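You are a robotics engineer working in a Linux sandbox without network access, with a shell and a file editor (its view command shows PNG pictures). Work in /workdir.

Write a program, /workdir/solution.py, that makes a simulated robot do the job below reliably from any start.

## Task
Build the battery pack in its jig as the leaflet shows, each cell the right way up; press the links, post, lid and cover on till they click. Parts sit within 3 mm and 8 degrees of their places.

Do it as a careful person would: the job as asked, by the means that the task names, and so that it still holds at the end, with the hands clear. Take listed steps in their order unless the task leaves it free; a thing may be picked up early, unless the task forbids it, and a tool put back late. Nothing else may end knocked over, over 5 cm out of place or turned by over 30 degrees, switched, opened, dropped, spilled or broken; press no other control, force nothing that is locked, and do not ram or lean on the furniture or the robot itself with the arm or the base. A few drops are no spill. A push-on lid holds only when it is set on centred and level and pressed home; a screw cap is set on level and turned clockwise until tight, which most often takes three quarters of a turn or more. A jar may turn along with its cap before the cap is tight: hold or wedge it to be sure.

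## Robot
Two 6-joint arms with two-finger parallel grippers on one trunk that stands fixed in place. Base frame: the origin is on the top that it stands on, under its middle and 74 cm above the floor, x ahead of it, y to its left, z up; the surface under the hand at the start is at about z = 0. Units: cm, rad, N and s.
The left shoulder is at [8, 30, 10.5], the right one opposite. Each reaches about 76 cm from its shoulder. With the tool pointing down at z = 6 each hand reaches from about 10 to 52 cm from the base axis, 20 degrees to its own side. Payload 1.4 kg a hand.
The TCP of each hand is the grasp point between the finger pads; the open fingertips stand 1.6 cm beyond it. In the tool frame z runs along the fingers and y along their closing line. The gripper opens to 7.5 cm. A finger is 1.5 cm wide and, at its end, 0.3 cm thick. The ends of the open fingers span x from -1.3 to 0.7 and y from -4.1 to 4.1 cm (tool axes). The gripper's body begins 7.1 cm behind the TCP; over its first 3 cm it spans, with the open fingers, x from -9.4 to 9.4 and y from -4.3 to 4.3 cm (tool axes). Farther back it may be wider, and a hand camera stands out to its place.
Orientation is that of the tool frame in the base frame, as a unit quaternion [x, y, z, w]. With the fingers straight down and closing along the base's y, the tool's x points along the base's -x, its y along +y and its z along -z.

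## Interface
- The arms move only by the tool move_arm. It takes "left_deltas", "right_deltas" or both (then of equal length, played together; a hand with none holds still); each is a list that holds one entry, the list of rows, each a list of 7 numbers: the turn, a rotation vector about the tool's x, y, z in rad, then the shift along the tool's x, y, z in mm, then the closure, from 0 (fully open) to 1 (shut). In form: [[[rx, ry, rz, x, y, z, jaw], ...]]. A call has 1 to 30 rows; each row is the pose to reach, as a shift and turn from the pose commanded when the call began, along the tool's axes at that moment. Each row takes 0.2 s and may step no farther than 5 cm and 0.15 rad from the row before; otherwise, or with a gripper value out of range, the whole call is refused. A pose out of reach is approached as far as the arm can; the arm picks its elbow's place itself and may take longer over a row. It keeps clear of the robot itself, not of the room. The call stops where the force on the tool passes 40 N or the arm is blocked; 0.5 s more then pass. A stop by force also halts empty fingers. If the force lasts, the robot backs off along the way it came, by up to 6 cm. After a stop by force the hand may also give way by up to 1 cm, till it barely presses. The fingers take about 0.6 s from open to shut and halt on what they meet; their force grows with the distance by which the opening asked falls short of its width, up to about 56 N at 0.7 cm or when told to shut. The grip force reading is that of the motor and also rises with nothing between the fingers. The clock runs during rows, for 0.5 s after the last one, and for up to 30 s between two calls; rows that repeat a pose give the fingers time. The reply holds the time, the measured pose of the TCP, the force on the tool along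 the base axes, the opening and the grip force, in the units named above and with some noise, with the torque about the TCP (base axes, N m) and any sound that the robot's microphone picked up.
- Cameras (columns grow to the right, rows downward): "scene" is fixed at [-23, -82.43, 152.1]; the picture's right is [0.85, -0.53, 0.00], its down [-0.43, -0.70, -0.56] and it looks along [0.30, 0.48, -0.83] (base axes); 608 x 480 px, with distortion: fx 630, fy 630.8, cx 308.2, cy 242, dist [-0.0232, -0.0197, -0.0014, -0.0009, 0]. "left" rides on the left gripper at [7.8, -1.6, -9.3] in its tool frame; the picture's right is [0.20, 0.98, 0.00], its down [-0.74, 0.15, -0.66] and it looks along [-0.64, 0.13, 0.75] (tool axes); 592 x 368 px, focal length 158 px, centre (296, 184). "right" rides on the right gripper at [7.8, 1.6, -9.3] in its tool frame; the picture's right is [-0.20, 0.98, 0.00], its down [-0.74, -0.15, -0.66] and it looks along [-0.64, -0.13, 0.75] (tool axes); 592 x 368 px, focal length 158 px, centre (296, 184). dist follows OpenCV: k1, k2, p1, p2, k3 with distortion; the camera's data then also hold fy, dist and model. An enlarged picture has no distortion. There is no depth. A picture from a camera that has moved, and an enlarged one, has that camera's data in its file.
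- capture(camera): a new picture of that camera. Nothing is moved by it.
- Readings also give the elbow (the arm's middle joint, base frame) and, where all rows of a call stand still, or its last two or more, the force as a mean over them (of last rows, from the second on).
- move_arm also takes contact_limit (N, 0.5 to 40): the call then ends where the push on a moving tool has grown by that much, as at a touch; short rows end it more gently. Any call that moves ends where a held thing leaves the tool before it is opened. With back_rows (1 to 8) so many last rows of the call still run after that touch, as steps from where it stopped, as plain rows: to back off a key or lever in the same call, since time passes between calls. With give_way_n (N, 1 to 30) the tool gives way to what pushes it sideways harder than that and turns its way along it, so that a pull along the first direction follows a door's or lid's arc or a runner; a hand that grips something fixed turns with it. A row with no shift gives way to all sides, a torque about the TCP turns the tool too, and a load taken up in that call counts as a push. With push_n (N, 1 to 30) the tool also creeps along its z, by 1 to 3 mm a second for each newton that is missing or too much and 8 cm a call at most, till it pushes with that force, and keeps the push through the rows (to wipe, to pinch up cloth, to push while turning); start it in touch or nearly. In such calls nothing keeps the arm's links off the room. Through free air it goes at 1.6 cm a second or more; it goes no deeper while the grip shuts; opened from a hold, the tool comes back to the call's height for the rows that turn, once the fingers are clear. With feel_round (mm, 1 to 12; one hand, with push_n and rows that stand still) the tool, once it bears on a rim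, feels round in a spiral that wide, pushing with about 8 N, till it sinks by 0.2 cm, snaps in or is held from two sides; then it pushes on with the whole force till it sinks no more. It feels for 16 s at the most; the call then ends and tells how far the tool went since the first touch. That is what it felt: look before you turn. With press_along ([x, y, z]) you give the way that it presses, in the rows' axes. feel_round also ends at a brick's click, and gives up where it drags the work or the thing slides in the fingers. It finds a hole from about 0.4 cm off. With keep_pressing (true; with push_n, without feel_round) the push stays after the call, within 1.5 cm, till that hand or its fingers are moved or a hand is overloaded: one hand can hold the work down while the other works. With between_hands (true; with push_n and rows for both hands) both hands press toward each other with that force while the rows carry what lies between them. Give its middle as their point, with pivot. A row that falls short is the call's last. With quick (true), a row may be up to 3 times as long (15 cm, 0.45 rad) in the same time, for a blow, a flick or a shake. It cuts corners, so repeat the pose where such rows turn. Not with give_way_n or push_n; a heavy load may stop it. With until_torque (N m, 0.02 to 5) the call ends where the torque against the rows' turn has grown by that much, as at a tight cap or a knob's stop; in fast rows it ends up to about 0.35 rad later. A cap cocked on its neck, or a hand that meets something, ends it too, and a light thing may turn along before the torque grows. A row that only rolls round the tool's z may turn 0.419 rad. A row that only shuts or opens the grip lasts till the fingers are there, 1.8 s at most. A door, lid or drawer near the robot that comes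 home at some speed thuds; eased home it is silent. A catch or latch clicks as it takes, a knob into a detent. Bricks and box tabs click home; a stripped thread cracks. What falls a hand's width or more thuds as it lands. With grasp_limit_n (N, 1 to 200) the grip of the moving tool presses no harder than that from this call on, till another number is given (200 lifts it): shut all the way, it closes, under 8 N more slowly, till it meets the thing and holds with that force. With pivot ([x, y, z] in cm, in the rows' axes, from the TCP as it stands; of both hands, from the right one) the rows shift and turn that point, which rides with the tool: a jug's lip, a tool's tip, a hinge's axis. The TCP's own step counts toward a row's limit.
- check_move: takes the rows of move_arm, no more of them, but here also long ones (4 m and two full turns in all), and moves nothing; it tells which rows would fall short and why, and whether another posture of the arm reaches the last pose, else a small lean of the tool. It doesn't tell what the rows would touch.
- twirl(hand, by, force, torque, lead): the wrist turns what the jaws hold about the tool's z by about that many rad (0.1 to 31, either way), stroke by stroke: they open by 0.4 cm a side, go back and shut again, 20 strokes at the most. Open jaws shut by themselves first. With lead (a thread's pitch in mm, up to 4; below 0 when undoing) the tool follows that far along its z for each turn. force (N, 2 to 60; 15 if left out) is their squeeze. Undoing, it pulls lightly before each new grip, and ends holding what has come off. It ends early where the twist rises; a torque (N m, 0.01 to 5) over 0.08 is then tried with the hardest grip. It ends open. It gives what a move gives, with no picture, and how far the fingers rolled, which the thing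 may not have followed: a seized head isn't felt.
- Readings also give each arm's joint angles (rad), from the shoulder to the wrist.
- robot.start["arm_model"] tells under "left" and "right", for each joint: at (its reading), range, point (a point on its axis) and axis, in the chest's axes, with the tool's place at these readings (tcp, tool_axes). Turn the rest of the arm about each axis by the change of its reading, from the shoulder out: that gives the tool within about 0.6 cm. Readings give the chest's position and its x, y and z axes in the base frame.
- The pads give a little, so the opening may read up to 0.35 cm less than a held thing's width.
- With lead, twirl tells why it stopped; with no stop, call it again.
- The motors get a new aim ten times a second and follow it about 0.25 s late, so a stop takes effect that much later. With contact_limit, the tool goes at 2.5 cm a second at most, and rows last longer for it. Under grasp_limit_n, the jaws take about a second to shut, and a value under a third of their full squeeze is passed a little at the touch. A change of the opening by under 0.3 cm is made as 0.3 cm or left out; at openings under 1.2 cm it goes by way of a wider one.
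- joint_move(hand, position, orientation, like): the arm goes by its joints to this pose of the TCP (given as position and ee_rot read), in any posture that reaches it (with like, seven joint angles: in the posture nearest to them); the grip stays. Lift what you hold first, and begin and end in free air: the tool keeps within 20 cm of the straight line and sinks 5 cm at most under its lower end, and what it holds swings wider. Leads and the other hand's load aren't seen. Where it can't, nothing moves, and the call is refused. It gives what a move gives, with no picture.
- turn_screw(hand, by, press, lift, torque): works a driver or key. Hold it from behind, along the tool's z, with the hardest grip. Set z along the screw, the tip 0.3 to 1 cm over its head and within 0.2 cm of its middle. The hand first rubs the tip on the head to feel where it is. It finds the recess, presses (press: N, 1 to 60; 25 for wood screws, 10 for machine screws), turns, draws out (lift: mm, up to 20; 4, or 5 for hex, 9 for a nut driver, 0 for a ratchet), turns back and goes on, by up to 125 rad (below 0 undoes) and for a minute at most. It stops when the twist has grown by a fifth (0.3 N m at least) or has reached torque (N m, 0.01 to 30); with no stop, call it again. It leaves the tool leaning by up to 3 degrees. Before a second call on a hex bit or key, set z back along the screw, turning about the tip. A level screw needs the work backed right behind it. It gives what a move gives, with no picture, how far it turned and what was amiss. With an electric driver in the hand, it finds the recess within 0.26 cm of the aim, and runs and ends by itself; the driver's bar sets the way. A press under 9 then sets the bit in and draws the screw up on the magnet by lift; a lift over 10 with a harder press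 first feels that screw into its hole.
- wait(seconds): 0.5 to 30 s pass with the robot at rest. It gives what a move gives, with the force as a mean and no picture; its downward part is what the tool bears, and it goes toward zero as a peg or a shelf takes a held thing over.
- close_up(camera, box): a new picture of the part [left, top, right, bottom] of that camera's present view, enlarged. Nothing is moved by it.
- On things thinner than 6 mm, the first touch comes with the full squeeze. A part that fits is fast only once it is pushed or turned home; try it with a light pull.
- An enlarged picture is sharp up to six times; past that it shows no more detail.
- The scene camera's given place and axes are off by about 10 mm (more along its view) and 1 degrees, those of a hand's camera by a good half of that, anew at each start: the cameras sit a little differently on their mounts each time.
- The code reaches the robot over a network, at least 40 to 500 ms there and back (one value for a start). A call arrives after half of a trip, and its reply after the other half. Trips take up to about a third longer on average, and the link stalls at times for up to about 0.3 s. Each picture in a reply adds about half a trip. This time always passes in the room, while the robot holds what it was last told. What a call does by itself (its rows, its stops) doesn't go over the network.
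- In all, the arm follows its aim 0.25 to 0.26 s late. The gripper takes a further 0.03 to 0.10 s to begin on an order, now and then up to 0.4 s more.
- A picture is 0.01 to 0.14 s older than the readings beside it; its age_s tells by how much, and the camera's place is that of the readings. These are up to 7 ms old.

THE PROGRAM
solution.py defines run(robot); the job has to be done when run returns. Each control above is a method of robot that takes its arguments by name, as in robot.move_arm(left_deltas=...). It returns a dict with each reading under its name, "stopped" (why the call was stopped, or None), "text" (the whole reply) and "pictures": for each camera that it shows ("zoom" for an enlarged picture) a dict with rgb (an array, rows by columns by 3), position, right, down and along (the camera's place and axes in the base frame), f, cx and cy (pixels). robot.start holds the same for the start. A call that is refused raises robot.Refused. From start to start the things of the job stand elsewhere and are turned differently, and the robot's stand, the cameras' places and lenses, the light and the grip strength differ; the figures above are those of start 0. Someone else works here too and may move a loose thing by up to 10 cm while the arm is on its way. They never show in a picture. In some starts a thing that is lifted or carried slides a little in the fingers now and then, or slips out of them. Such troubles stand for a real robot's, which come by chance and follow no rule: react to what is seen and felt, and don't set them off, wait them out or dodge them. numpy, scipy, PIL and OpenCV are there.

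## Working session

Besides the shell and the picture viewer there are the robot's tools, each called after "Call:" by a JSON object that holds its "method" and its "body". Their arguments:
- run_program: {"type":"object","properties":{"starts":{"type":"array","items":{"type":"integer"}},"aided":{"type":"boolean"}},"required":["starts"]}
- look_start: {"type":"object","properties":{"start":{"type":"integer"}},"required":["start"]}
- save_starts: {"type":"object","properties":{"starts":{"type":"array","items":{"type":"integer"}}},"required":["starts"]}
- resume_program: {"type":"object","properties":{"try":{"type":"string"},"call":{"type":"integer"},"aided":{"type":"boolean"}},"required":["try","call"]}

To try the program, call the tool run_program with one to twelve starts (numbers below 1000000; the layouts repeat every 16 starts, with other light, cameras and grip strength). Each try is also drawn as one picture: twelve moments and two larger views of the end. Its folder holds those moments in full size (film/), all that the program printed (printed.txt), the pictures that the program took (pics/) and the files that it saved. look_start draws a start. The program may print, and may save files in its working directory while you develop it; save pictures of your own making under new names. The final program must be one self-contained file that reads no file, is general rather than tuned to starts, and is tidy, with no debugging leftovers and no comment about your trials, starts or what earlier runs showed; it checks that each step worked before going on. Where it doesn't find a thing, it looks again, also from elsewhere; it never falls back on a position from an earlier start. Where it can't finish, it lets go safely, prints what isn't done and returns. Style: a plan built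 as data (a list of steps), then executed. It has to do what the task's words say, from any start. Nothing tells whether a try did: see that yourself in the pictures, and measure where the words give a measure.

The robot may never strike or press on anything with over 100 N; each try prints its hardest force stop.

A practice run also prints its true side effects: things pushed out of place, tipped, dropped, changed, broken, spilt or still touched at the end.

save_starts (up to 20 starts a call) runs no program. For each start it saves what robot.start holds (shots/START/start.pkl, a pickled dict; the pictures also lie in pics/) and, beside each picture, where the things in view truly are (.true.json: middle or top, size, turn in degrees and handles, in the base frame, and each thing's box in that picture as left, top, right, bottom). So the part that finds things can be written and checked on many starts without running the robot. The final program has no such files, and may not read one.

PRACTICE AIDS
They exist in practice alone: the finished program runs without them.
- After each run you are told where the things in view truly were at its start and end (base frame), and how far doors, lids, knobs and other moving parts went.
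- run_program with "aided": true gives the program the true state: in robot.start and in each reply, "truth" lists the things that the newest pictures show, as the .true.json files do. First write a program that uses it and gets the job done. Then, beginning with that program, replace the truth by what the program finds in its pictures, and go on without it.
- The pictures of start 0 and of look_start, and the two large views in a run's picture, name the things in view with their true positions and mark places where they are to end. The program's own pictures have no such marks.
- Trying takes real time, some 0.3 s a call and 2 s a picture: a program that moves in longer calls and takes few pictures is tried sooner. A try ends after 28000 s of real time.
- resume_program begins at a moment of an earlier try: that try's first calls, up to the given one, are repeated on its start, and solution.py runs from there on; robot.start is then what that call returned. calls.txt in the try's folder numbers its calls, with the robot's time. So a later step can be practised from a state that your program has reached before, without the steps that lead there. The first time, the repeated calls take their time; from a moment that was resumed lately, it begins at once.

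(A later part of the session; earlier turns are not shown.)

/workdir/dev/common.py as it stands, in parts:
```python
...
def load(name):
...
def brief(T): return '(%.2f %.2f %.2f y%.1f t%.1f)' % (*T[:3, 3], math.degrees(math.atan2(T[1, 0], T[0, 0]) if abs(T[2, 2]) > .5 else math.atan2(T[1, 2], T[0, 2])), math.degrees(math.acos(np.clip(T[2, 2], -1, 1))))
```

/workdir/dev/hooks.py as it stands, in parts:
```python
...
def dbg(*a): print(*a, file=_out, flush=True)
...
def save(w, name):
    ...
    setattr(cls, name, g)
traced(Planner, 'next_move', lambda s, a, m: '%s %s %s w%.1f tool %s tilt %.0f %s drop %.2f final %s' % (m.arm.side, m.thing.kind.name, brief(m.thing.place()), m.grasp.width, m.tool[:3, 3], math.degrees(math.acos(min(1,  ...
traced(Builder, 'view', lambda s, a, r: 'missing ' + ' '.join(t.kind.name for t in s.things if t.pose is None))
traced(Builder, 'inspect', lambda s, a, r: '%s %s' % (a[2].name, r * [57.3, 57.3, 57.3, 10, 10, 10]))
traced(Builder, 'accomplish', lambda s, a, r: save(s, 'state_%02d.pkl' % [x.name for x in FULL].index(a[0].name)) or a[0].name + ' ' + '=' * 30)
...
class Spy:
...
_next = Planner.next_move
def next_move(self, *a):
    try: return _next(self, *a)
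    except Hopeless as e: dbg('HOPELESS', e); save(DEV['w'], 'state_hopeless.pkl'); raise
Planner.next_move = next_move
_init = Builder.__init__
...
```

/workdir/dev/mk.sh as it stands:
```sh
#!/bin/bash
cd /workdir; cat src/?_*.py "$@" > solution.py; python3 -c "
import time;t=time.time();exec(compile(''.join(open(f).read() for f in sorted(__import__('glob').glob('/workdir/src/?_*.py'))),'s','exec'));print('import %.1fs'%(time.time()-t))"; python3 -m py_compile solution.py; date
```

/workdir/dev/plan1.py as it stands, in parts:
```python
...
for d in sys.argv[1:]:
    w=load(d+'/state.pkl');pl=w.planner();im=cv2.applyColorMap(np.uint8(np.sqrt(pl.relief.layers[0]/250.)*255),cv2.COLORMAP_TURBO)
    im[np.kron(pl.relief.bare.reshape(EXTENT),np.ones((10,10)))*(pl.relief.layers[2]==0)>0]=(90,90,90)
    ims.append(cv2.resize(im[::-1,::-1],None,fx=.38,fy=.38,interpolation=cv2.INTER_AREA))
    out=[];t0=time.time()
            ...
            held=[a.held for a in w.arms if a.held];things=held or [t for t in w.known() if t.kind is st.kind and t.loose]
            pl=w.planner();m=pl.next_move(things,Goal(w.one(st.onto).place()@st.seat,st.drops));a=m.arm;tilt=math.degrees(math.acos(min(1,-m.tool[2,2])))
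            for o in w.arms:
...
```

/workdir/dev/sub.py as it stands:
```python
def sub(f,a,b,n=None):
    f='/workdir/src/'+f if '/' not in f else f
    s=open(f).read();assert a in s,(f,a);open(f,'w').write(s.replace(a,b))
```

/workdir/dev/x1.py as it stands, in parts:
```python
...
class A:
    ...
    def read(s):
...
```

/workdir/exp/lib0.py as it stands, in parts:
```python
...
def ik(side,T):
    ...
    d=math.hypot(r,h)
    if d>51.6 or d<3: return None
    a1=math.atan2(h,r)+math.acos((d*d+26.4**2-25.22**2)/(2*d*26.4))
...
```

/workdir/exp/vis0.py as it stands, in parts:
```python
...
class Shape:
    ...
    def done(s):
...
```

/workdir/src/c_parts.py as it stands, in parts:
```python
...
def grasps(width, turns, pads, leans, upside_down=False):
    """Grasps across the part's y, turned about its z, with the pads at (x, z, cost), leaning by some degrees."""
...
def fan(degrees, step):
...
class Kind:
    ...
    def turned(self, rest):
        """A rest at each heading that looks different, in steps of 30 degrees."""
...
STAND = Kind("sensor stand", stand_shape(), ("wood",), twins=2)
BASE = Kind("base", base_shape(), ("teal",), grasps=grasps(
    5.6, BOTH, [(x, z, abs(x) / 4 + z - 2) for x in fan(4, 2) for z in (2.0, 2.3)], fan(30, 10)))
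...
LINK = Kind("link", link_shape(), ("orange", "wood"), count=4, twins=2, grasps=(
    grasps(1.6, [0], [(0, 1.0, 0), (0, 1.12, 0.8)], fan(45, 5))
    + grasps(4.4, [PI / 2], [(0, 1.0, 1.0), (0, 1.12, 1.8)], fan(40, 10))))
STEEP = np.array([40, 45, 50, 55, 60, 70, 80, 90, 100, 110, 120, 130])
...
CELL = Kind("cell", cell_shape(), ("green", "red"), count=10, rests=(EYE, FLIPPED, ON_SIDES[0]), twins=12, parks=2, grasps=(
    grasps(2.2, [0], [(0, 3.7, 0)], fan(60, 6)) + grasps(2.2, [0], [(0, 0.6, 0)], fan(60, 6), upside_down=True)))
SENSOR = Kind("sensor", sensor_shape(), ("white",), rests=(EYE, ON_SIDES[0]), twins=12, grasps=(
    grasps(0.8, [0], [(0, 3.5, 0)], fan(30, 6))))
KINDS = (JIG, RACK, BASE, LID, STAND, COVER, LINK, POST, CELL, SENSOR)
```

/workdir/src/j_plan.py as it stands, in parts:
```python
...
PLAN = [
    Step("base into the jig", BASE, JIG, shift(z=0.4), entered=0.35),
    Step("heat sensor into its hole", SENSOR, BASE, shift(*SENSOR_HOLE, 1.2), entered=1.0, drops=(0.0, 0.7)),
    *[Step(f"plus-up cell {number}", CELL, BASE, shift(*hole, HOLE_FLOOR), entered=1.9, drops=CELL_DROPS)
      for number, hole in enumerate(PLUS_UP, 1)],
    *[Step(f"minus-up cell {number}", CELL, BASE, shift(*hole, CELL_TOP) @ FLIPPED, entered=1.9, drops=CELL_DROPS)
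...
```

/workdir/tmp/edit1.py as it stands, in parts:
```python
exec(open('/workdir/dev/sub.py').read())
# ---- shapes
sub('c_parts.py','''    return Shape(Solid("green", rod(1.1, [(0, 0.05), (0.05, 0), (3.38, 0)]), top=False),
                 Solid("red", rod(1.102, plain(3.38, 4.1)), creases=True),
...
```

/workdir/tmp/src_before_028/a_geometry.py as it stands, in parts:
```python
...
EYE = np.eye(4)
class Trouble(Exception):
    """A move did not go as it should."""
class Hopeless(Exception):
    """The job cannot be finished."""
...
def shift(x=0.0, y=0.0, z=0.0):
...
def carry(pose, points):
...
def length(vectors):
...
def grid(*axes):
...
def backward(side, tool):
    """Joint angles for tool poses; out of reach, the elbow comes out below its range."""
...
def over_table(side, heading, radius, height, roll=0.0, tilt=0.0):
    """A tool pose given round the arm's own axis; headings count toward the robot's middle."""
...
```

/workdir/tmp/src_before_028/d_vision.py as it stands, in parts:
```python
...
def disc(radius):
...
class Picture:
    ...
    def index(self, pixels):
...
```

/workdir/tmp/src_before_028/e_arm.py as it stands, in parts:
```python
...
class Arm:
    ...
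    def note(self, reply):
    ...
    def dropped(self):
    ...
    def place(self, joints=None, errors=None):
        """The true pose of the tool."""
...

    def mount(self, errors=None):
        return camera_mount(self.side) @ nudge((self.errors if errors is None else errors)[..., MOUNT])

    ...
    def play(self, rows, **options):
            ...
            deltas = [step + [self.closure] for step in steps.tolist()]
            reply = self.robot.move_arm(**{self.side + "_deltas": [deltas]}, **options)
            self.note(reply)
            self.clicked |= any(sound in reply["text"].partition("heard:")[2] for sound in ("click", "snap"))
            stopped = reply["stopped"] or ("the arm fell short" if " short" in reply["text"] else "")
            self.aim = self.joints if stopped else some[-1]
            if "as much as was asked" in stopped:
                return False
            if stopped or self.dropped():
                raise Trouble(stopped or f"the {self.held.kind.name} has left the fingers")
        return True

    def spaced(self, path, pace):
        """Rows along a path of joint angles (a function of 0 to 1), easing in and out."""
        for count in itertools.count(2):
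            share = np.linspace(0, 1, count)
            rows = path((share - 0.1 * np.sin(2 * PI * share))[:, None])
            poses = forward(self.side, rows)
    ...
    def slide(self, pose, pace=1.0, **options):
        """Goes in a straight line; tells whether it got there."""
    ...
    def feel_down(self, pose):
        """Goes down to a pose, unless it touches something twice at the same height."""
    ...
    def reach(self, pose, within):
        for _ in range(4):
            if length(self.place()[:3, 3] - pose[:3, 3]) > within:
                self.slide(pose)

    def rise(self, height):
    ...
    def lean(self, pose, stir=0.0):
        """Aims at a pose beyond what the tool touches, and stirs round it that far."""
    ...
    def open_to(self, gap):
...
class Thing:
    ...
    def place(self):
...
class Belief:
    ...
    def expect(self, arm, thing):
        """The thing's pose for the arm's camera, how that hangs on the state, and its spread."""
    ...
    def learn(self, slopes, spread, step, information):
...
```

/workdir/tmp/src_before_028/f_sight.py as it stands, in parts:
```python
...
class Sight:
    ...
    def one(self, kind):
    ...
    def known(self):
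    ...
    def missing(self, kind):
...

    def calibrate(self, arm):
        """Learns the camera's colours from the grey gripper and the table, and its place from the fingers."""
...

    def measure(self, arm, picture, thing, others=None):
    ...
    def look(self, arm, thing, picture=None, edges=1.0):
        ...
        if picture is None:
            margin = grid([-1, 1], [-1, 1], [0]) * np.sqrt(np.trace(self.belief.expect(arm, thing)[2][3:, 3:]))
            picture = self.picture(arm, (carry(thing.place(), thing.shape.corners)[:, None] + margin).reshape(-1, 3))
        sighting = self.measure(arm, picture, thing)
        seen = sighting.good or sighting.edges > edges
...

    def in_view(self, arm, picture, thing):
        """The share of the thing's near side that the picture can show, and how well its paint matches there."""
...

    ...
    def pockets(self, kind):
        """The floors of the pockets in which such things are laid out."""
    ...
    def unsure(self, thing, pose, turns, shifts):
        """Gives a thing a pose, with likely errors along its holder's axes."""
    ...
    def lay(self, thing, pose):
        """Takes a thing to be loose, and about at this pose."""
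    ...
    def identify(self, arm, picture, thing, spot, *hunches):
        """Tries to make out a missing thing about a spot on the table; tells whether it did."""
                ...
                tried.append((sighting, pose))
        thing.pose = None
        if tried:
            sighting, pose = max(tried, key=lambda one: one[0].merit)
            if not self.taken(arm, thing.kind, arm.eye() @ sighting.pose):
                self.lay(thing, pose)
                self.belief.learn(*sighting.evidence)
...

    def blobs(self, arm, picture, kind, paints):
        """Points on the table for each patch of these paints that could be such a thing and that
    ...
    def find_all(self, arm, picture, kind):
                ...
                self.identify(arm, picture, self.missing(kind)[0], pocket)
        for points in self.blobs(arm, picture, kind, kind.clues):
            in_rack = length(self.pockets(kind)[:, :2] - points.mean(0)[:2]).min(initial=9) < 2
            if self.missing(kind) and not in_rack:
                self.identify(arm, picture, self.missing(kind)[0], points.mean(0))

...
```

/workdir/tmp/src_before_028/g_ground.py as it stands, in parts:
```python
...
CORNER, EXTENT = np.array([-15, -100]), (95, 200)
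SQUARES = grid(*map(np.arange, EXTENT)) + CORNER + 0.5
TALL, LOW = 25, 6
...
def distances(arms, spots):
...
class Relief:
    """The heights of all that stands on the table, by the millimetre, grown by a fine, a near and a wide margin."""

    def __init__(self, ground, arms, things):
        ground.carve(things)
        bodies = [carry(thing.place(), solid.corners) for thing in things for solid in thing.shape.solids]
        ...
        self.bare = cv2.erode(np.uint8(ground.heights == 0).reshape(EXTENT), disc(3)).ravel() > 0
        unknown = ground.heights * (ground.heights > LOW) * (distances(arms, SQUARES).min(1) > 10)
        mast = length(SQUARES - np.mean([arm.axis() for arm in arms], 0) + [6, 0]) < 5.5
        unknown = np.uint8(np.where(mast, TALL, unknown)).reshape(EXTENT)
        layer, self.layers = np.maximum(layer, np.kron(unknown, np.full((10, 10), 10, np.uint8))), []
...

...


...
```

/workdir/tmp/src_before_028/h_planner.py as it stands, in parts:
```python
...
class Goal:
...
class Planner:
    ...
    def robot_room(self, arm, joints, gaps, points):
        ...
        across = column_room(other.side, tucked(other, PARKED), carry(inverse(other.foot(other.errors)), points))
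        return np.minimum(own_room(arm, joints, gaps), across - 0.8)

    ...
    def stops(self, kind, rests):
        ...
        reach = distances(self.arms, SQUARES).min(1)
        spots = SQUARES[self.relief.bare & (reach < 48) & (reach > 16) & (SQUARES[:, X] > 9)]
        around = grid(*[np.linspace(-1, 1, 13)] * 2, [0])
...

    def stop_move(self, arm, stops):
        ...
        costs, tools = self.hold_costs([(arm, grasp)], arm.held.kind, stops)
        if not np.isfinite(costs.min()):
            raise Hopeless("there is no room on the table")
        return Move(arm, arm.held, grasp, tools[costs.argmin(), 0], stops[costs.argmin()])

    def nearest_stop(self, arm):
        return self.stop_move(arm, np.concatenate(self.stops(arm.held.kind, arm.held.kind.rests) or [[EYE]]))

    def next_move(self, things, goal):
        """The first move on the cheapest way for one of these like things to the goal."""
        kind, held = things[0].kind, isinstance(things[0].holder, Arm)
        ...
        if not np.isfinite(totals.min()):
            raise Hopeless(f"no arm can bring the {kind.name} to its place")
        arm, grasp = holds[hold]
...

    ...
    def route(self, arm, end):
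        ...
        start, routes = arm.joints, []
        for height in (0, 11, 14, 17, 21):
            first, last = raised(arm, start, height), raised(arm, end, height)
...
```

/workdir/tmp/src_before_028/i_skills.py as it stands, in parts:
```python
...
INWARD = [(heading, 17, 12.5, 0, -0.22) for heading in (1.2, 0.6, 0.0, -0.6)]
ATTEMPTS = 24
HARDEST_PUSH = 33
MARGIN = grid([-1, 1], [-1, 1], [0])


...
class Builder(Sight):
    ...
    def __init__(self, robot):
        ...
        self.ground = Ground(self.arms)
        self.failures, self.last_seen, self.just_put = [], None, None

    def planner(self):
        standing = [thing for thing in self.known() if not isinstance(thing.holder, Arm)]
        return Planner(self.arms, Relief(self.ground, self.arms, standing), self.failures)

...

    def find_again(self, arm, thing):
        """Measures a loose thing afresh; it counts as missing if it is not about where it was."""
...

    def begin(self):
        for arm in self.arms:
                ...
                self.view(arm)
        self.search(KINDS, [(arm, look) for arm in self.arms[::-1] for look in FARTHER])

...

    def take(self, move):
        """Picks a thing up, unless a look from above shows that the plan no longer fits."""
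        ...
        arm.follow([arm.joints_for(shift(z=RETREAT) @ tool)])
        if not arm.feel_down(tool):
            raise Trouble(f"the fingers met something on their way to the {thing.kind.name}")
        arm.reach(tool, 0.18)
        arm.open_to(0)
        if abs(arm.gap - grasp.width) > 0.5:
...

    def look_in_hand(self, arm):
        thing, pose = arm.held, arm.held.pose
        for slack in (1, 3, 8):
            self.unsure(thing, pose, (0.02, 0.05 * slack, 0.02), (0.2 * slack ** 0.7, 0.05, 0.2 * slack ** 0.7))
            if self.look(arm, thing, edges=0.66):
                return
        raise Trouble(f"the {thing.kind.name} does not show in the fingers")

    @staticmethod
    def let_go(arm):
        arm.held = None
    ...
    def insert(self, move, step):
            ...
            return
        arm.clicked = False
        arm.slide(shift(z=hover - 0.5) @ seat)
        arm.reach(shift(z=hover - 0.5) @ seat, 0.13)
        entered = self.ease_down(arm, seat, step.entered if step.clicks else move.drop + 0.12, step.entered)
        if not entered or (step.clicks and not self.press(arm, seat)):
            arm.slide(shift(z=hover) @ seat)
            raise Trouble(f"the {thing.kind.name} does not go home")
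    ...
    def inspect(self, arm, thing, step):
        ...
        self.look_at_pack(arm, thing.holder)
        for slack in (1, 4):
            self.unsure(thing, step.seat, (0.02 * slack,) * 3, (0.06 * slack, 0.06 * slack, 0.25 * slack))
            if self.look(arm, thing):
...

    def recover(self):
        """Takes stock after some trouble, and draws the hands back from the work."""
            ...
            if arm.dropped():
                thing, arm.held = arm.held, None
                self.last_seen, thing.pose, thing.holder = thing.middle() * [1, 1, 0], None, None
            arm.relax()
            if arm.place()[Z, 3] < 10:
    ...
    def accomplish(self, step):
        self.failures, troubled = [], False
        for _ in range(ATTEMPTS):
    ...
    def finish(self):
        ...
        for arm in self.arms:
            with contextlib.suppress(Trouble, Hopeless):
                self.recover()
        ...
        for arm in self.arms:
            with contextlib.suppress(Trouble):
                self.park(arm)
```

View /workdir/runs/027_start60/film.png

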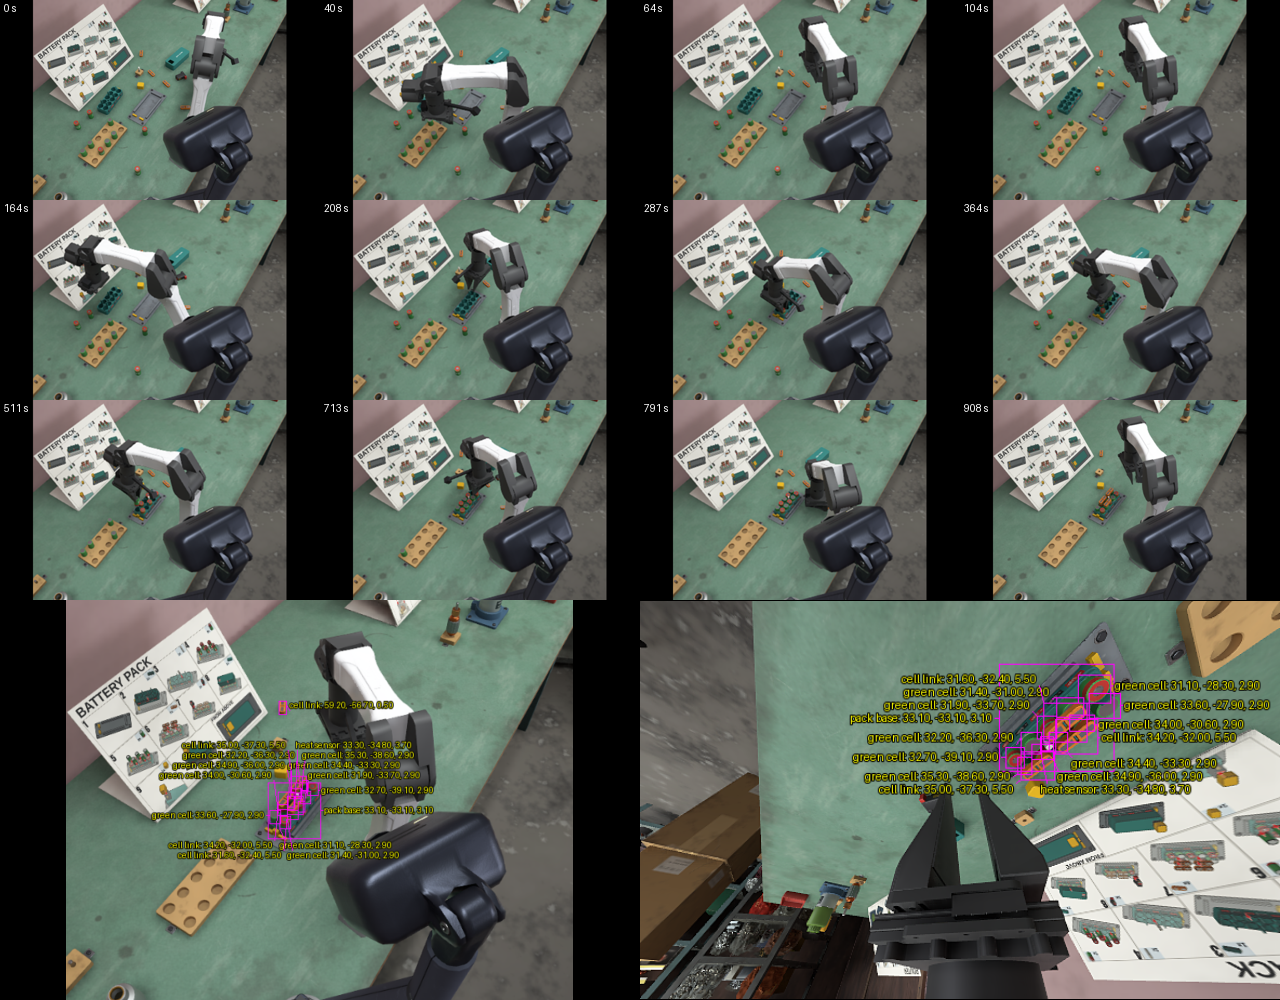

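```bash
cd /workdir && python3 dev/ins.py runs/027_start*; awk '/ACCOMPLISH plus-up cell 5/,/ACCOMPLISH minus-up cell 2/' runs/027_start49/out.txt | cut -c1-170 | tail -75
```

```text
start49 lba: rse: lce: lce: lce: lce: rce: lce: lce: lce: lce:5.2,5.2,5.2,5.2,5.2! lce: lce: rli: lli: rli: rli: rpo:0.2 rli: rco:
start51 lba:0.5,-0.0 rse: lce: lce: lce: rce: lce: lce:2.8,2.8,2.8,2.8,2.8! lce:5.3,4.3 lce: lce:! lce:4.5,4.4,4.4,4.4,4.5! lce:4.5,4.5,4.5,4.5,4.5! lce:4.4,4.4,4.4,4.4,4.4! rce:4.4,4.3,4.3,4.3! rce:4.4,4.4,4.4,4.4,4.4! rce:5.1,5.2,5.2,5.2,5.1! lce:4.6,4.5,4.5,4.6,4.5! lce:4.4,4.4,4.4,4.4,4.4!
start55 lba:0.6,0.6,0.5,-0.0
start56 rba: rse: rce: rce: rce: rce: rce: rce:2.8,2.8,2.8,2.8,2.8! rce: rce:! rce:4.4,4.4,4.4,4.4,4.4! rce:4.4,4.4,4.4,4.4,4.4! rce:4.5,4.5,4.6,4.6,4.6! rce:5.3,5.3,4.6,4.5,4.5,4.5,4.5,4.5! rce:4.8,4.8,4.8,4.8,4.8! rce:4.6,4.6,4.6,4.6,4.6! rce:4.5,4.6,4.6,4.6,4.6! rce:4.6,4.6,4.6,4.6,4.6! rce:4.6,4.6,4.6,4.6,4.6! rce:4.6,4.6,4.6,4.6,4.6! rce:4.6,4.6,4.6,4.6,4.6! rce:4.6,4.6,4.6,4.6,4.6! rce:5.4,5.4,4.9,4.6,4.6,4.6,4.6,4.6! rce:4.6,4.6,4.6,4.6,4.6! rce:4.6,4.6,4.6,4.6,4.6! rce:4.6,4.6,4.6,4.6,4.6! rce:4.6,4.6,4.6,4.6,4.6! rce:4.6,4.6,4.6,4.6,4.6!
start60 rba:0.1 rse: rce: rce: rce: rce: rce: rce: rce: rce:2.9,2.8,2.8,2.8,2.8! rce: rce:5.2,5.2,5.2,5.2,5.2! rce: rce:2.7,2.7,1.4 rli: rli: rli:
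start62 lba:! lba: rse: lce: lce: lce: lce:! lce:5.1,5.1,5.1,5.1,5.1! lce:1.3 lce: lce: lce: lce:! rce:4.4,4.4,4.4,4.4,4.4! rce:4.4,4.4,4.4,4.4,4.4! rce:4.4,4.4,4.4,4.4,4.4! rce:4.4,4.4,4.4,4.4,4.4! lce:4.5,4.5,4.5,4.5,4.5! lce:4.5,4.5,4.5,4.5! lce:4.5,4.5,4.5,4.5,4.5! lce:4.5,4.5,4.5,4.5,4.5! lce:4.5,4.5,4.6,4.5,4.6! lce:4.7,4.7,4.7,4.7,4.7! rce:4.3,4.3,4.3,4.3,4.4! rce:4.3,4.3,4.3,4.3,4.3!
ACCOMPLISH plus-up cell 5 ============================== cpu 9.1/84
NEXT_MOVE left cell (22.17 26.69 4.61 y175.2 t180.0) w2.2 tool [22.09 26.75  5.01] tilt 6  drop 0.00 final False cpu 0.2/85
  P l t437.0 n1 [19.1  42.27 17.1 ] off [ 1.74  0.03 -0.29] c F [0. 1. 0.] g2.81 
  P r t446.2 n37 [ 28.29 -41.04  16.87] off [ 0.71  2.94 -0.75] c F [-2.  1. -1.] g2.81 
  P l t451.1 n19 [22.3  26.78 12.17] off [2.09 0.24 1.62] w F [ 1. -0.  0.] g2.81 
  P l t452.3 n1 [22.28 26.82 12.04] off [ 1.6   1.74 -1.54] c F [ 1. -0.  1.] g3.72 
  M 143 l rack e0.95 p0.86 OK (25.03 27.67 -0.09 y105.2 t0.3) step [ 0.   -0.22  0.04  1.3  -0.33 -0.42]
VIEW missing  cpu 0.9/86
  M 144 l cell e0.84 p0.77 OK (22.29 26.94 4.69 y175.2 t179.9) step [ 0.08 -0.1   0.   -0.96  2.58 -0.79]
  P l t455.3 n2 [22.29 27.15  7.76] off [ 0.61  1.62 -2.57] w F [ 1. -1.  1.] g3.72 
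  P l t457.3 n4 [22.23 26.91  4.84] off [ 0.01 -0.75 -1.72] w F [0. 0. 1.] g3.72 
  P l t458.3 n1 [22.29 26.97  5.15] off [ 0.6  -0.14  1.29] w F [0. 0. 1.] g3.72 
  P l t459.5 n1 [22.31 26.97  5.17] off [ 0.85 -0.48 -0.25] c F [ 2. -0.  0.] g2.10 
  P l t461.3 n5 [22.33 27.02  8.21] off [0.21 0.49 0.39] w F [-0. -0. -2.] g2.10 
  M 145 l cell e0.74 p0.78 OK (22.31 27.01 7.65 y144.5 t178.1) step [-1.01 -0.91 -0.01  0.2  -0.48  0.1 ]
NEXT_MOVE left cell (22.32 27.01 7.64 y144.5 t178.1) w2.2 tool [26.49  7.86  6.82] tilt 6 (26.52 7.81 4.81 y105.1 t179.8) drop 1.45 final True cpu 0.1/87
  P l t466.7 n17 [26.57  7.94 11.22] off [ 0.72  0.8  -1.46] w F [ 2. -2.  1.] g2.10 
  M 146 l base e0.77 p0.79 OK (26.58 2.16 0.15 y-75.1 t0.1) step [-0.08  0.08 -0.13  0.58 -1.12 -0.72]
  M 147 l cell e0.73 p0.91 OK (26.66 7.99 10.69 y-164.6 t179.7) step [-0.09  0.07 -0.   -0.01 -0.02 -0.02]
  P l t469.9 n1 [26.49  7.88 10.88] off [0.08 0.48 0.35] w F [ 3. -2.  1.] g2.10 
  P l t471.5 n4 [26.44  7.81 10.17] off [-0.4  -0.26  0.96] w F [-0.  1. -1.] g2.10 
  P l t473.1 n4 [26.48  7.86  9.45] off [-0.02  0.26  0.75] w F [ 0. -1.  1.] g2.10 
  P l t474.2 n2 [26.46  7.8   8.42] off [-0.22 -0.3  -2.31] w F [ 0. -1.  1.] g2.10 
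  P l t475.7 n4 [26.51  7.81  7.62] off [ 0.33 -0.29 -0.  ] w F [ 2. -2.  1.] g2.10 
  P l t477.3 n4 [26.42  7.74  6.97] off [-0.65 -0.96  1.52] w F [1. 0. 1.] g2.10 
  P l t478.3 n1 [26.47  7.81  6.54] off [-0.1  -0.28 -1.32] w F [1. 1. 1.] g2.10 
  P l t479.2 n1 [26.42  7.73  6.53] off [-0.54 -0.78 -0.01] c F [-1.  1. -2.] g2.10 
  P l t480.4 n1 [26.43  7.76  6.54] off [-0.46 -0.46 -0.01] c F [-1.  2. -0.] g2.80 
  P l t482.4 n5 [26.56  7.82  9.46] off [ 1.38  0.63 -0.77] w F [-1.  1. -2.] g2.80 
  P l t483.3 n1 [26.56  7.73 12.73] off [-0.03 -0.95 -0.89] w F [-1. -0. -1.] g2.80 
  M 148 l base e0.79 p0.76 OK (26.66 2.20 0.25 y-74.8 t0.2) step [-0.02 -0.06  0.12  0.19 -0.01  0.49]
  M 149 l cell e0.64 p0.90 OK (26.36 7.76 5.05 y105.1 t179.3) step [-0.23  0.81 -0.03  0.1  -1.42 -2.47]
INSPECT minus-up cell 1 [-0.2   0.75  0.    0.15 -0.92 -1.62] cpu 1.1/90
ACCOMPLISH minus-up cell 1 ============================== cpu 5.6/90
NEXT_MOVE left cell (23.23 22.88 4.62 y-167.9 t179.9) w2.2 tool [23.26 22.97  5.01] tilt 6  drop 0.00 final False cpu 0.1/90
  P l t493.4 n32 [23.26 22.9  12.27] off [ 2.3  -1.73  1.5 ] c F [-0. -0.  1.] g2.80 
  P l t494.6 n1 [23.25 22.9  12.26] off [ 2.26 -1.39 -0.11] c F [ 0. -1.  0.] g3.70 
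  M 150 l rack e0.98 p0.96 OK (25.04 27.80 -0.10 y105.3 t0.4) step [-0.02 -0.31  0.13  2.4  -0.7  -0.46]
VIEW missing  cpu 1.0/91
  M 151 l cell e0.79 p0.69 OK (23.57 23.00 4.69 y-167.9 t179.6) step [ 0.36  0.25 -0.02 -3.6   0.4  -0.74]
  P l t498.0 n2 [23.54 23.1   7.84] off [-0.56  0.3  -1.83] w F [ 1. -1.  2.] g3.70 
  P l t499.9 n4 [23.53 23.02  5.01] off [-0.7  -0.53 -0.15] w F [ 0. -1.  1.] g3.70 
  P l t501.0 n1 [23.66 22.99  4.93] off [ 2.95 -0.62  3.43] c F [-1.  0.  2.] g2.13 
  P l t502.8 n5 [23.62 23.05  7.94] off [-0.38  0.59  0.13] w F [ 0. -1. -2.] g2.13 
  M 152 l cell e0.69 p0.69 OK (23.58 23.08 7.53 y72.1 t177.1) step [-2.19 -0.77 -0.01  0.06 -0.33  0.97]
NEXT_MOVE left cell (23.58 23.08 7.53 y72.1 t177.2) w2.2 tool [24.71  4.53  7.  ] tilt 6 (24.68 4.48 4.81 y105.1 t179.8) drop 1.80 final True cpu 0.1/93
  P l t507.2 n12 [24.7   4.45 11.  ] off [-0.1  -0.73 -1.96] w F [ 1. -2.  1.] g2.11 
  M 153 l base e0.76 p0.47 OK (26.59 2.26 0.20 y-75.0 t0.1) step [-0.05  0.02 -0.07 -0.7  -0.35 -0.15]
  M 154 l cell e0.65 p0.32 -- (24.69 4.52 10.71 y105.4 t179.5) step [-0.34 -0.48 -0.01  0.95 -0.22 -1.12]
  M 155 l cell e0.68 p0.35 OK (24.68 4.54 10.73 y105.4 t179.6) step [-0.27 -0.61 -0.01  1.14 -0.21 -1.29]
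  P l t511.1 n1 [24.67  4.41 10.35] off [-0.81 -0.25 -2.17] w F [-2.  2. -1.] g2.11 
  P l t512.1 n1 [24.79  4.55 10.4 ] off [ 0.33  1.15 -1.67] w F [-2.  1. -0.] g2.11 
  P l t513.0 n1 [24.87  4.41 10.72] off [ 1.16 -0.28  1.52] w F [ 0. -0. -1.] g2.11 
  P l t514.0 n1 [24.76  4.33 10.75] off [ 0.01 -1.07  1.84] w F [ 2. -2.  2.] g2.11 
  P l t514.9 n1 [24.81  4.51 10.43] off [ 0.5   0.75 -1.33] w F [-3.  4. -3.] g2.11 
  P l t516.5 n4 [24.62  4.43  9.82] off [-1.39 -0.05  1.86] w F [ 2. -1.  0.] g2.11 
  P l t518.0 n4 [24.71  4.52  9.14] off [-0.46  0.83  1.2 ] w F [ 1. -0. -0.] g2.11 
  P l t519.6 n4 [24.7   4.45  8.43] off [-0.57  0.12  0.89] w F [ 1. -0. -0.] g2.11 
  P l t521.1 n4 [24.75  4.54  7.61] off [-0.1   0.97 -0.19] w F [-0. -1.  1.] g2.11 
  P l t522.7 n4 [24.67  4.47  6.98] off [-0.82  0.29  1.73] w F [ 1. -1.  1.] g2.11 
  P l t523.6 n1 [24.68  4.49  6.98] off [0.09 0.21 0.  ] c F [-1.  2. -1.] g2.11 
  P l t525.1 n1 [24.67  4.47  6.99] off [-0.   0.   0.1] c F [ 0. -0.  0.] g2.81 
  P l t526.8 n5 [24.71  4.55 10.23] off [0.39 0.79 2.36] w F [-1.  0. -2.] g2.81 
  P l t527.9 n1 [24.72  4.57 12.87] off [ 0.1   0.25 -1.34] w F [-4.  3. -2.] g2.81 
  M 156 l base e0.71 p0.41 OK (26.58 2.34 0.18 y-74.9 t0.0) step [-0.09  0.13  0.08 -1.42 -0.28 -0.29]
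  M 157 l cell e0.71 p0.90 OK (24.60 4.65 5.12 y105.0 t179.0) step [-0.02 -0.79  0.01  1.5  -0.32 -3.18]
INSPECT minus-up cell 2 [-0.01 -0.73  0.    0.93 -0.22 -2.16] cpu 1.1/96
ACCOMPLISH minus-up cell 2 ============================== cpu 6.0/96
```

```bash
cd /workdir && cat > tmp/edit2.py <<'E'
exec(open('/workdir/dev/sub.py').read())
# ---- arm
sub('e_arm.py','''            reply = self.robot.move_arm(**{self.side + "_deltas": [deltas]}, **options)
            self.note(reply)
            self.clicked |= any(sound in reply["text"].partition("heard:")[2] for sound in ("click", "snap"))
            stopped = reply["stopped"] or ("the arm fell short" if " short" in reply["text"] else "")
            self.aim = self.joints if stopped else some[-1]
            if "as much as was asked" in stopped:
                return False
            if stopped or self.dropped():
                raise Trouble(stopped or f"the {self.held.kind.name} has left the fingers")
        return True
''','''            try:
                reply = self.robot.move_arm(**{self.side + "_deltas": [deltas]}, **options)
            except self.robot.Refused as refusal:
                raise Trouble(refusal) from None
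            self.note(reply)
            self.clicked |= any(sound in reply["text"].partition("heard:")[2] for sound in ("click", "snap"))
            stopped, short = reply["stopped"] or "", " short" in reply["text"]
            self.aim = self.joints if stopped or short else some[-1]
            if "as much as was asked" in stopped:
                return False
            if stopped or self.dropped():
                raise Trouble(stopped or f"the {self.held.kind.name} has left the fingers")
            if short and self.distance(self.place(some[-1])) > 1:
                raise Trouble("the arm fell short")
        return True
''')
sub('e_arm.py','''    def mount(self, errors=None):''','''    def distance(self, pose):
        """How far the tool is from a pose; height counts less."""
        return length((self.place() - pose)[:3, 3] * [1, 1, 0.45])

    def mount(self, errors=None):''')
sub('e_arm.py','''        for _ in range(4):
            if length(self.place()[:3, 3] - pose[:3, 3]) > within:
                self.slide(pose)
''','''        """Goes to a pose, and again while it is farther off than that; tells whether it came near."""
        for _ in range(4):
            if self.distance(pose) > within:
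                self.slide(pose)
        return self.distance(pose) < 3 * within
''')
# ---- sight
sub('f_sight.py','''    def in_view(self, arm, picture, thing):''','''    def refit(self, arm, thing, pose, doubts):
        """Measures a thing that is sure to be near a pose, allowing it more and more likely turns and shifts."""
        thing.pose, tried = pose, []
        picture = self.close_picture(arm, thing, 0.7)
        for number, (turns, shifts) in enumerate(doubts):
            self.unsure(thing, pose, turns, shifts)
            sighting = self.measure(arm, picture, thing)
            tried.append((sighting.merit - 0.06 * number, number, sighting))
            if sighting.good or sighting.edges > 0.7:
                break
        _, number, sighting = max(tried)
        self.unsure(thing, pose, *doubts[number])
        if sighting.edges > 0.45:
            self.belief.learn(*sighting.evidence)
        return sighting

    def in_view(self, arm, picture, thing):''')
sub('f_sight.py','''            margin = grid([-1, 1], [-1, 1], [0]) * np.sqrt(np.trace(self.belief.expect(arm, thing)[2][3:, 3:]))
            picture = self.picture(arm, (carry(thing.place(), thing.shape.corners)[:, None] + margin).reshape(-1, 3))
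''','''            picture = self.close_picture(arm, thing, np.sqrt(np.trace(self.belief.expect(arm, thing)[2][3:, 3:])))
''')
sub('f_sight.py','''    def calibrate(self, arm):''','''    def close_picture(self, arm, thing, margin):
        corners = carry(thing.place(), thing.shape.corners)
        return self.picture(arm, (corners[:, None] + margin * grid([-1, 1], [-1, 1], [0])).reshape(-1, 3))

    def calibrate(self, arm):''')
sub('f_sight.py','''        for points in self.blobs(arm, picture, kind, kind.clues):
            in_rack = length(self.pockets(kind)[:, :2] - points.mean(0)[:2]).min(initial=9) < 2
            if self.missing(kind) and not in_rack:
''','''        lookalikes = kind is SENSOR and any(self.missing(other) for other in (STAND, LINK, CELL))
        for points in self.blobs(arm, picture, kind, kind.clues):
            in_pocket = length(self.pockets(kind)[:, :2] - points.mean(0)[:2]).min(initial=9) < 2
            if self.missing(kind) and not in_pocket and not lookalikes:
''')
sub('c_parts.py','''    grasps(0.8, [0], [(0, 3.5, 0)], fan(30, 6))))''','''    grasps(0.8, [0], [(0, 3.5, 0)], fan(30, 6))
    + [grasp for side in (1, -1) for grasp in grasps(0.8, [0], [(0.45 * side, 3.5, 1.0)], side * STEEP[:5])]))''')
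# ---- ground
sub('g_ground.py','''    """The heights of all that stands on the table, by the millimetre, grown by a fine, a near and a wide margin."""

    def __init__(self, ground, arms, things):''','''    """The heights of all that stands on the table, by the millimetre, grown by a fine, a near and a wide margin.
    What is unknown is taken to end that much sooner than the cameras have shown."""

    def __init__(self, ground, arms, things, daring):''')
sub('g_ground.py','''        unknown = ground.heights * (ground.heights > LOW) * (distances(arms, SQUARES).min(1) > 10)
''','''        unknown = ground.heights * (ground.heights > LOW) * (distances(arms, SQUARES).min(1) > 10)
        unknown = cv2.erode(np.uint8(unknown).reshape(EXTENT), disc(daring)).ravel()
''')
# ---- planner
sub('h_planner.py','''        if not np.isfinite(costs.min()):
            raise Hopeless("there is no room on the table")
        return Move(arm, arm.held, grasp, tools[costs.argmin(), 0], stops[costs.argmin()])

    def nearest_stop(self, arm):
        return self.stop_move(arm, np.concatenate(self.stops(arm.held.kind, arm.held.kind.rests) or [[EYE]]))

    def next_move(self, things, goal):
        """The first move on the cheapest way for one of these like things to the goal."""''','''        if np.isfinite(costs.min()):
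            return Move(arm, arm.held, grasp, tools[costs.argmin(), 0], stops[costs.argmin()])

    def any_stop(self, arm):
        """A move that rids an arm of what it holds, if need be from a little above the table."""
        stops = np.concatenate(self.stops(arm.held.kind, arm.held.kind.rests) or [[EYE]])
        for drop in (0.0, 0.5, 1.0):
            move = self.stop_move(arm, shift(z=drop) @ stops)
            if move:
                return move
        raise Trouble("there is no room on the table")

    def next_move(self, things, goal):
        """The first move on the cheapest way for one of these like things to the goal, if there is a way."""''')
sub('h_planner.py','''            raise Hopeless(f"no arm can bring the {kind.name} to its place")''','''            return None''')
sub('h_planner.py','for height in (0, 11, 14, 17, 21):','for height in (11, 14, 17, 21):')
sub('h_planner.py','(SQUARES[:, X] > 9)]','(SQUARES[:, X] > 14)]')
E
python3 tmp/edit2.py && python3 - <<'E'
exec(open('/workdir/dev/sub.py').read())
s=open('/workdir/src/i_skills.py').read()
def cut(a,b,new):
    global s
    i=s.index(a);j=s.index(b,i);s=s[:i]+new+s[j:]
def rep(a,b):
    global s
    assert a in s,a
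    s=s.replace(a,b)
rep('''ATTEMPTS = 24
HARDEST_PUSH = 33
MARGIN = grid([-1, 1], [-1, 1], [0])
''','''# Where a part that sticks on its way in is tried next, aside from its line.
PECKS = [(0, 0), (0, 0), (0.17, 0), (-0.17, 0), (0, 0.17), (0, -0.17), (0.2, 0.2), (-0.2, -0.2), (0.2, -0.2), (-0.2, 0.2)]
ATTEMPTS, MOST_DARING = 24, 5
HARDEST_PUSH = 33
''')
rep('''        self.failures, self.last_seen, self.just_put = [], None, None
''','''        self.failures, self.daring, self.just_put = [], 0, None
        self.looks = [(arm, look) for looks in (FARTHER, INWARD, RING) for arm in self.arms[::-1] for look in looks]
''')
rep('Relief(self.ground, self.arms, standing)','Relief(self.ground, self.arms, standing, self.daring)')
cut('    def find_again(','    def begin(','''    def look_again(self, spot):
        """Lines up every look of both arms, first those toward a spot."""
        looks = [(arm, look) for arm in self.arms for look in RING + FARTHER + INWARD]
        middles = [carry(over_table(arm.side, *look), np.array([[-9, 0, look[2]]]))[0] for arm, look in looks]
        self.looks = [looks[index] for index in np.argsort(length(middles - spot * [1, 1, 0]))]

    def lose(self, thing):
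        self.look_again(thing.middle())
        thing.pose = thing.holder = None

    def find_again(self, arm, thing):
        """Measures a loose thing afresh; it counts as missing if it is not about where it was."""
        pose, middle, picture = thing.pose, thing.middle(), self.close_picture(arm, thing, 1.0)
        self.lose(thing)
        return self.identify(arm, picture, thing, middle, pose)

''')
cut('        self.search(KINDS, [(arm','    def take(','''        self.search(*KINDS)

    def search(self, *kinds):
        """Works through the looks that are lined up while a thing of these kinds is missing."""
        while self.looks and any(self.missing(kind) for kind in kinds):
            arm, look = self.looks.pop(0)
            with contextlib.suppress(Trouble):
                arm.open_to(0)
                self.travel(arm, backward(arm.side, over_table(arm.side, *look)))
                self.view(arm)

''')
rep('''        if not arm.feel_down(tool):
            raise Trouble(f"the fingers met something on their way to the {thing.kind.name}")
        arm.reach(tool, 0.18)
''','''        if not (arm.feel_down(tool) and arm.reach(tool, 0.16)):
            raise Trouble(f"the fingers met something on their way to the {thing.kind.name}")
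''')
cut('    def look_in_hand(','    @staticmethod\n    def let_go','''    def look_in_hand(self, arm):
        """Measures how the held thing sits in the fingers, between which it may have slid and turned."""
        self.refit(arm, arm.held, arm.held.pose,
                   [((0.02, turn, 0.02), (way, 0.05, way)) for turn, way in ((0.05, 0.2), (0.15, 0.45), (0.4, 0.9))])

''')
cut('        arm.clicked = False\n','            arm.slide(shift(z=hover) @ seat)','''        arm.clicked = False
        goal = step.entered if step.clicks else move.drop + 0.12
        if not self.guide_in(arm, seat, hover - 0.5, goal, step.entered) or (step.clicks and not self.press(arm, seat)):
''')
cut('    @staticmethod\n    def ease_down','    @staticmethod\n    def press','''    def guide_in(self, arm, seat, height, goal, enough):
        """Brings the held part down from one height over its seat to the goal, or at least deep enough.
        Where it sticks, it is lifted a little and tried a bit aside."""
        for aside in PECKS:
            line = shift(*aside) @ seat
            arm.slide(shift(z=height) @ line)
            arm.reach(shift(z=height) @ line, 0.1)
            height = self.ease_down(arm, line, goal, enough)
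            if arm.clicked or height <= max(goal, enough):
                return True
            height += 0.5
        return False

    @staticmethod
    def ease_down(arm, seat, goal, enough):
        """Lowers the held part with a light push and a stir where it sticks; gives the height that it came to."""
        stalls, height = 0, arm.place()[Z, 3] - seat[Z, 3]
        while height > goal and stalls < 1 + (height > enough) and not arm.clicked:
            before, lower = height, shift(z=max(height - 0.8, goal - 0.25)) @ seat
            if stalls:
                arm.lean(lower, stir=0.4)
            else:
                arm.slide(lower, pace=0.4, free=False)
            height = arm.place()[Z, 3] - seat[Z, 3]
            stalls = 0 if before - height > 0.3 else stalls + 1
        return height

''')
cut('        for slack in (1, 4):\n','    def recover(','''        sighting = self.refit(arm, thing, step.seat, [((0.015,) * 3, (0.05, 0.05, way)) for way in (0.2, 1.2)])
        if not step.clicks and sighting.paint < -0.2:
            self.lose(thing)
            raise Trouble(f"the {thing.kind.name} is not where it was put")
        if not step.clicks and sighting.good and (thing.pose - step.seat)[Z, 3] > min(step.entered, 0.8):
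            self.lay(thing, thing.place())
            raise Trouble(f"the {thing.kind.name} sits too high")
        self.unsure(thing, step.seat, (0.005,) * 3, (0.03,) * 3)

    def candidates(self, step):
        """The things that could serve for a step: the one in hand, else one that is in the seat's way, else all loose ones."""
        held = [arm.held for arm in self.arms if arm.held]
        if held:
            return held
        self.search(step.kind, step.onto)
        if self.missing(step.onto):
            return []
        loose = [thing for thing in self.known() if thing.kind is step.kind and thing.loose]
        seat = self.one(step.onto).place() @ step.seat
        return [thing for thing in loose if length((thing.place() - seat)[:2, 3]) < 1.5] or loose

    def rethink(self, step, things):
        """With no way in sight, dares closer to the unknown; then also starts over with the parts."""
        self.daring += 1
        if self.daring > MOST_DARING:
            raise Hopeless(f"no way was found to get the {step.kind.name} to its place")
        if not things:
            self.look_again(np.array([30, 0, 0]))
        for thing in things if self.daring % 2 == 0 else []:
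            if thing.loose:
                self.lose(thing)
            else:
                self.set_down(self.planner().any_stop(thing.holder))

    def advance(self, step):
        """Makes one move toward a step's end; tells whether the step is done."""
        if self.just_put:
            self.inspect(self.just_put.arm, self.just_put.thing, step)
            return True
        things = self.candidates(step)
        move = things and self.planner().next_move(things, Goal(self.one(step.onto).place() @ step.seat, step.drops))
        if not move:
            self.rethink(step, things)
            return False
        try:
            if move.target is None:
                self.take(move)
            elif move.final:
                self.insert(move, step)
            else:
                self.set_down(move)
        except Trouble:
            self.failures.append(move)
            raise
        return False

''')
rep('''                thing, arm.held = arm.held, None
                self.last_seen, thing.pose, thing.holder = thing.middle() * [1, 1, 0], None, None
''','''                self.lose(arm.held)
                arm.held = None
''')
rep('self.failures, troubled = [], False','self.failures, self.daring, troubled = [], 0, False')
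rep('''            with contextlib.suppress(Trouble, Hopeless):''','''            with contextlib.suppress(Trouble):''')
rep('nearest_stop','any_stop')
open('/workdir/src/i_skills.py','w').write(s)
E
python3 - <<'E'
exec(open('/workdir/dev/common.py').read())
print(len(SENSOR.grasps))
w=load('runs/027_start60/state_hopeless.pkl')
st=PLAN[15];things=[t for t in w.known() if t.kind is LINK and t.loose];print([brief(t.place()) for t in things])
for d in range(6):
    w.daring=d;t0=time.time();m=w.planner().next_move(things,Goal(w.one(BASE).place()@st.seat,st.drops))
    print(d,m and (m.arm.side,brief(m.tool),m.grasp.width),round(time.time()-t0,1))
E
```

```text
21
['(59.82 -56.18 0.00 y-47.4 t0.1)']
0 None 4.9
1 ('right', '(59.38 -55.70 1.89 y132.6 t139.9)', 1.6) 0.0
2 ('right', '(59.38 -55.70 1.89 y132.6 t139.9)', 1.6) 0.0
3 ('right', '(59.38 -55.70 1.89 y132.6 t139.9)', 1.6) 0.0
4 ('right', '(59.38 -55.70 1.89 y132.6 t139.9)', 1.6) 0.0
5 ('right', '(59.38 -55.70 1.89 y132.6 t139.9)', 1.6) 0.0
```

```bash
cd /workdir && python3 - <<'E'
exec(open('/workdir/dev/sub.py').read())
sub('i_skills.py','''        self.lose(thing)
        return self.identify(arm, picture, thing, middle, pose)
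''','''        thing.pose = None
        if not self.identify(arm, picture, thing, middle, pose):
            self.look_again(middle)
        return thing.pose is not None
''')
sub('i_skills.py','''        while self.looks and any(self.missing(kind) for kind in kinds):
            arm, look = self.looks.pop(0)
''','''        for _ in range(len(self.looks)):
            if not any(self.missing(kind) for kind in kinds):
                return
            arm, look = self.looks.pop(0)
''')
h='/workdir/dev/hooks.py'
sub(h,"lambda s, a, m: '%s %s %s w%.1f","lambda s, a, m: 'NONE' if m is None else '%s %s %s w%.1f")
sub(h,"lambda s, a, r: '%s %s' % (a[2].name, r * [57.3, 57.3, 57.3, 10, 10, 10]))","lambda s, a, r: a[2].name)")
sub(h,'''    try: return _next(self, *a)
    except Hopeless as e: dbg('HOPELESS', e); save(DEV['w'], 'state_hopeless.pkl'); raise
''','''    m = _next(self, *a)
    if m is None: save(DEV['w'], 'state_hopeless%d.pkl' % DEV['w'].daring)
    return m
''')
open(h,'a').write('''
NAMES = {'cell': 'green cell', 'base': 'pack base', 'link': 'cell link', 'sensor': 'heat sensor', 'post': 'post', 'lid': 'lid', 'cover': 'cover', 'jig': 'jig'}
def true_of(t):
    c = [np.array(x['centre']) for x in DEV.get('truth', []) if NAMES[t.kind.name] in x['name'] and 'centre' in x]
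    return min(c, key=lambda p: length(p - t.middle())) if c else None
_guide = Builder.guide_in
def guide_in(self, arm, seat, *a):
    t, b = arm.held, self.one(BASE); T, B = true_of(t), true_of(b)
    if T is not None and B is not None and t is not b:
        e = (t.middle() - b.middle()) - (T - B); R = arm.place()[:3, :3]
        dbg('RELERR', arm.side[0], t.kind.name, 'up' if t.place()[2, 2] > 0 else 'down', 'tool', np.round(10 * e @ R, 1), 'base', np.round(10 * e @ b.place()[:3, :3], 1), 'baseerr', np.round(10 * (b.middle() - B), 1))
    return _guide(self, arm, seat, *a)
Builder.guide_in = guide_in
_ease = Builder.ease_down
def ease_down(arm, seat, goal, enough):
    h = _ease(arm, seat, goal, enough); dbg('EASE %s %.2f %s' % (arm.held.kind.name, h, 'in' if arm.clicked or h <= max(goal, enough) else 'STUCK')); return h
Builder.ease_down = staticmethod(ease_down)
_snote = Spy.__getattr__
def _getattr(self, k):
    g = _snote(self, k)
    def f(**a):
        rep = g(**a)
        if rep.get('truth'): DEV['truth'] = rep['truth']
        return rep
    return f
Spy.__getattr__ = _getattr
''')
p='/workdir/dev/plan1.py'
sub(p,"pl=w.planner();m=pl.next_move(things,Goal(w.one(st.onto).place()@st.seat,st.drops));a=m.arm","""for w.daring in range(4):
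                pl=w.planner();m=pl.next_move(things,Goal(w.one(st.onto).place()@st.seat,st.drops))
                if m: break
                txt+='?'
            if not m: raise Hopeless('none')
            a=m.arm""")
sub(p,"    w=load(d+'/state.pkl');pl=","""    w=load(d+'/state.pkl')
    if abs(w.one(SENSOR).pose[2,2])<.5: w.one(SENSOR).pose=w.one(STAND).pose@shift(z=.3)
    pl=""")
E
time python3 dev/plan1.py runs/027_start55
```

```text
start55 15s baseintot:L20>20 | heatsenso:R6>6 | L6>6 | L6>6 | R6>6 | L12>12d1.4 | L30>30d1.8 | L6>6d1.4 | L6>6d1.4 | L6>6d1.4 | L6>6d1.4 | L12>12d1.8 | L5>5 | R5>5 | R5>5 | L30>30 | terminalp:R30>60 | lid:R10>10 | contactco:R20>20
real	0m16.788s
user	0m16.656s
sys	0m0.328s
```

```bash
cd /workdir && python3 - <<'E'
exec(open('/workdir/dev/sub.py').read())
sub('h_planner.py','across - 0.8','across - 2.0')
E
ls runs/*/state.pkl | tr '\n' ' '; dev/mk.sh dev/hooks.py
```

```text
runs/014_start32/state.pkl runs/014_start34/state.pkl runs/014_start40/state.pkl runs/015_start34/state.pkl runs/018_start34/state.pkl runs/019_start32/state.pkl runs/019_start34/state.pkl runs/020_start32/state.pkl runs/020_start34/state.pkl runs/027_start49/state.pkl runs/027_start51/state.pkl runs/027_start55/state.pkl runs/027_start56/state.pkl runs/027_start60/state.pkl runs/027_start62/state.pkl import 1.0s
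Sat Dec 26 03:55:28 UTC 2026
```

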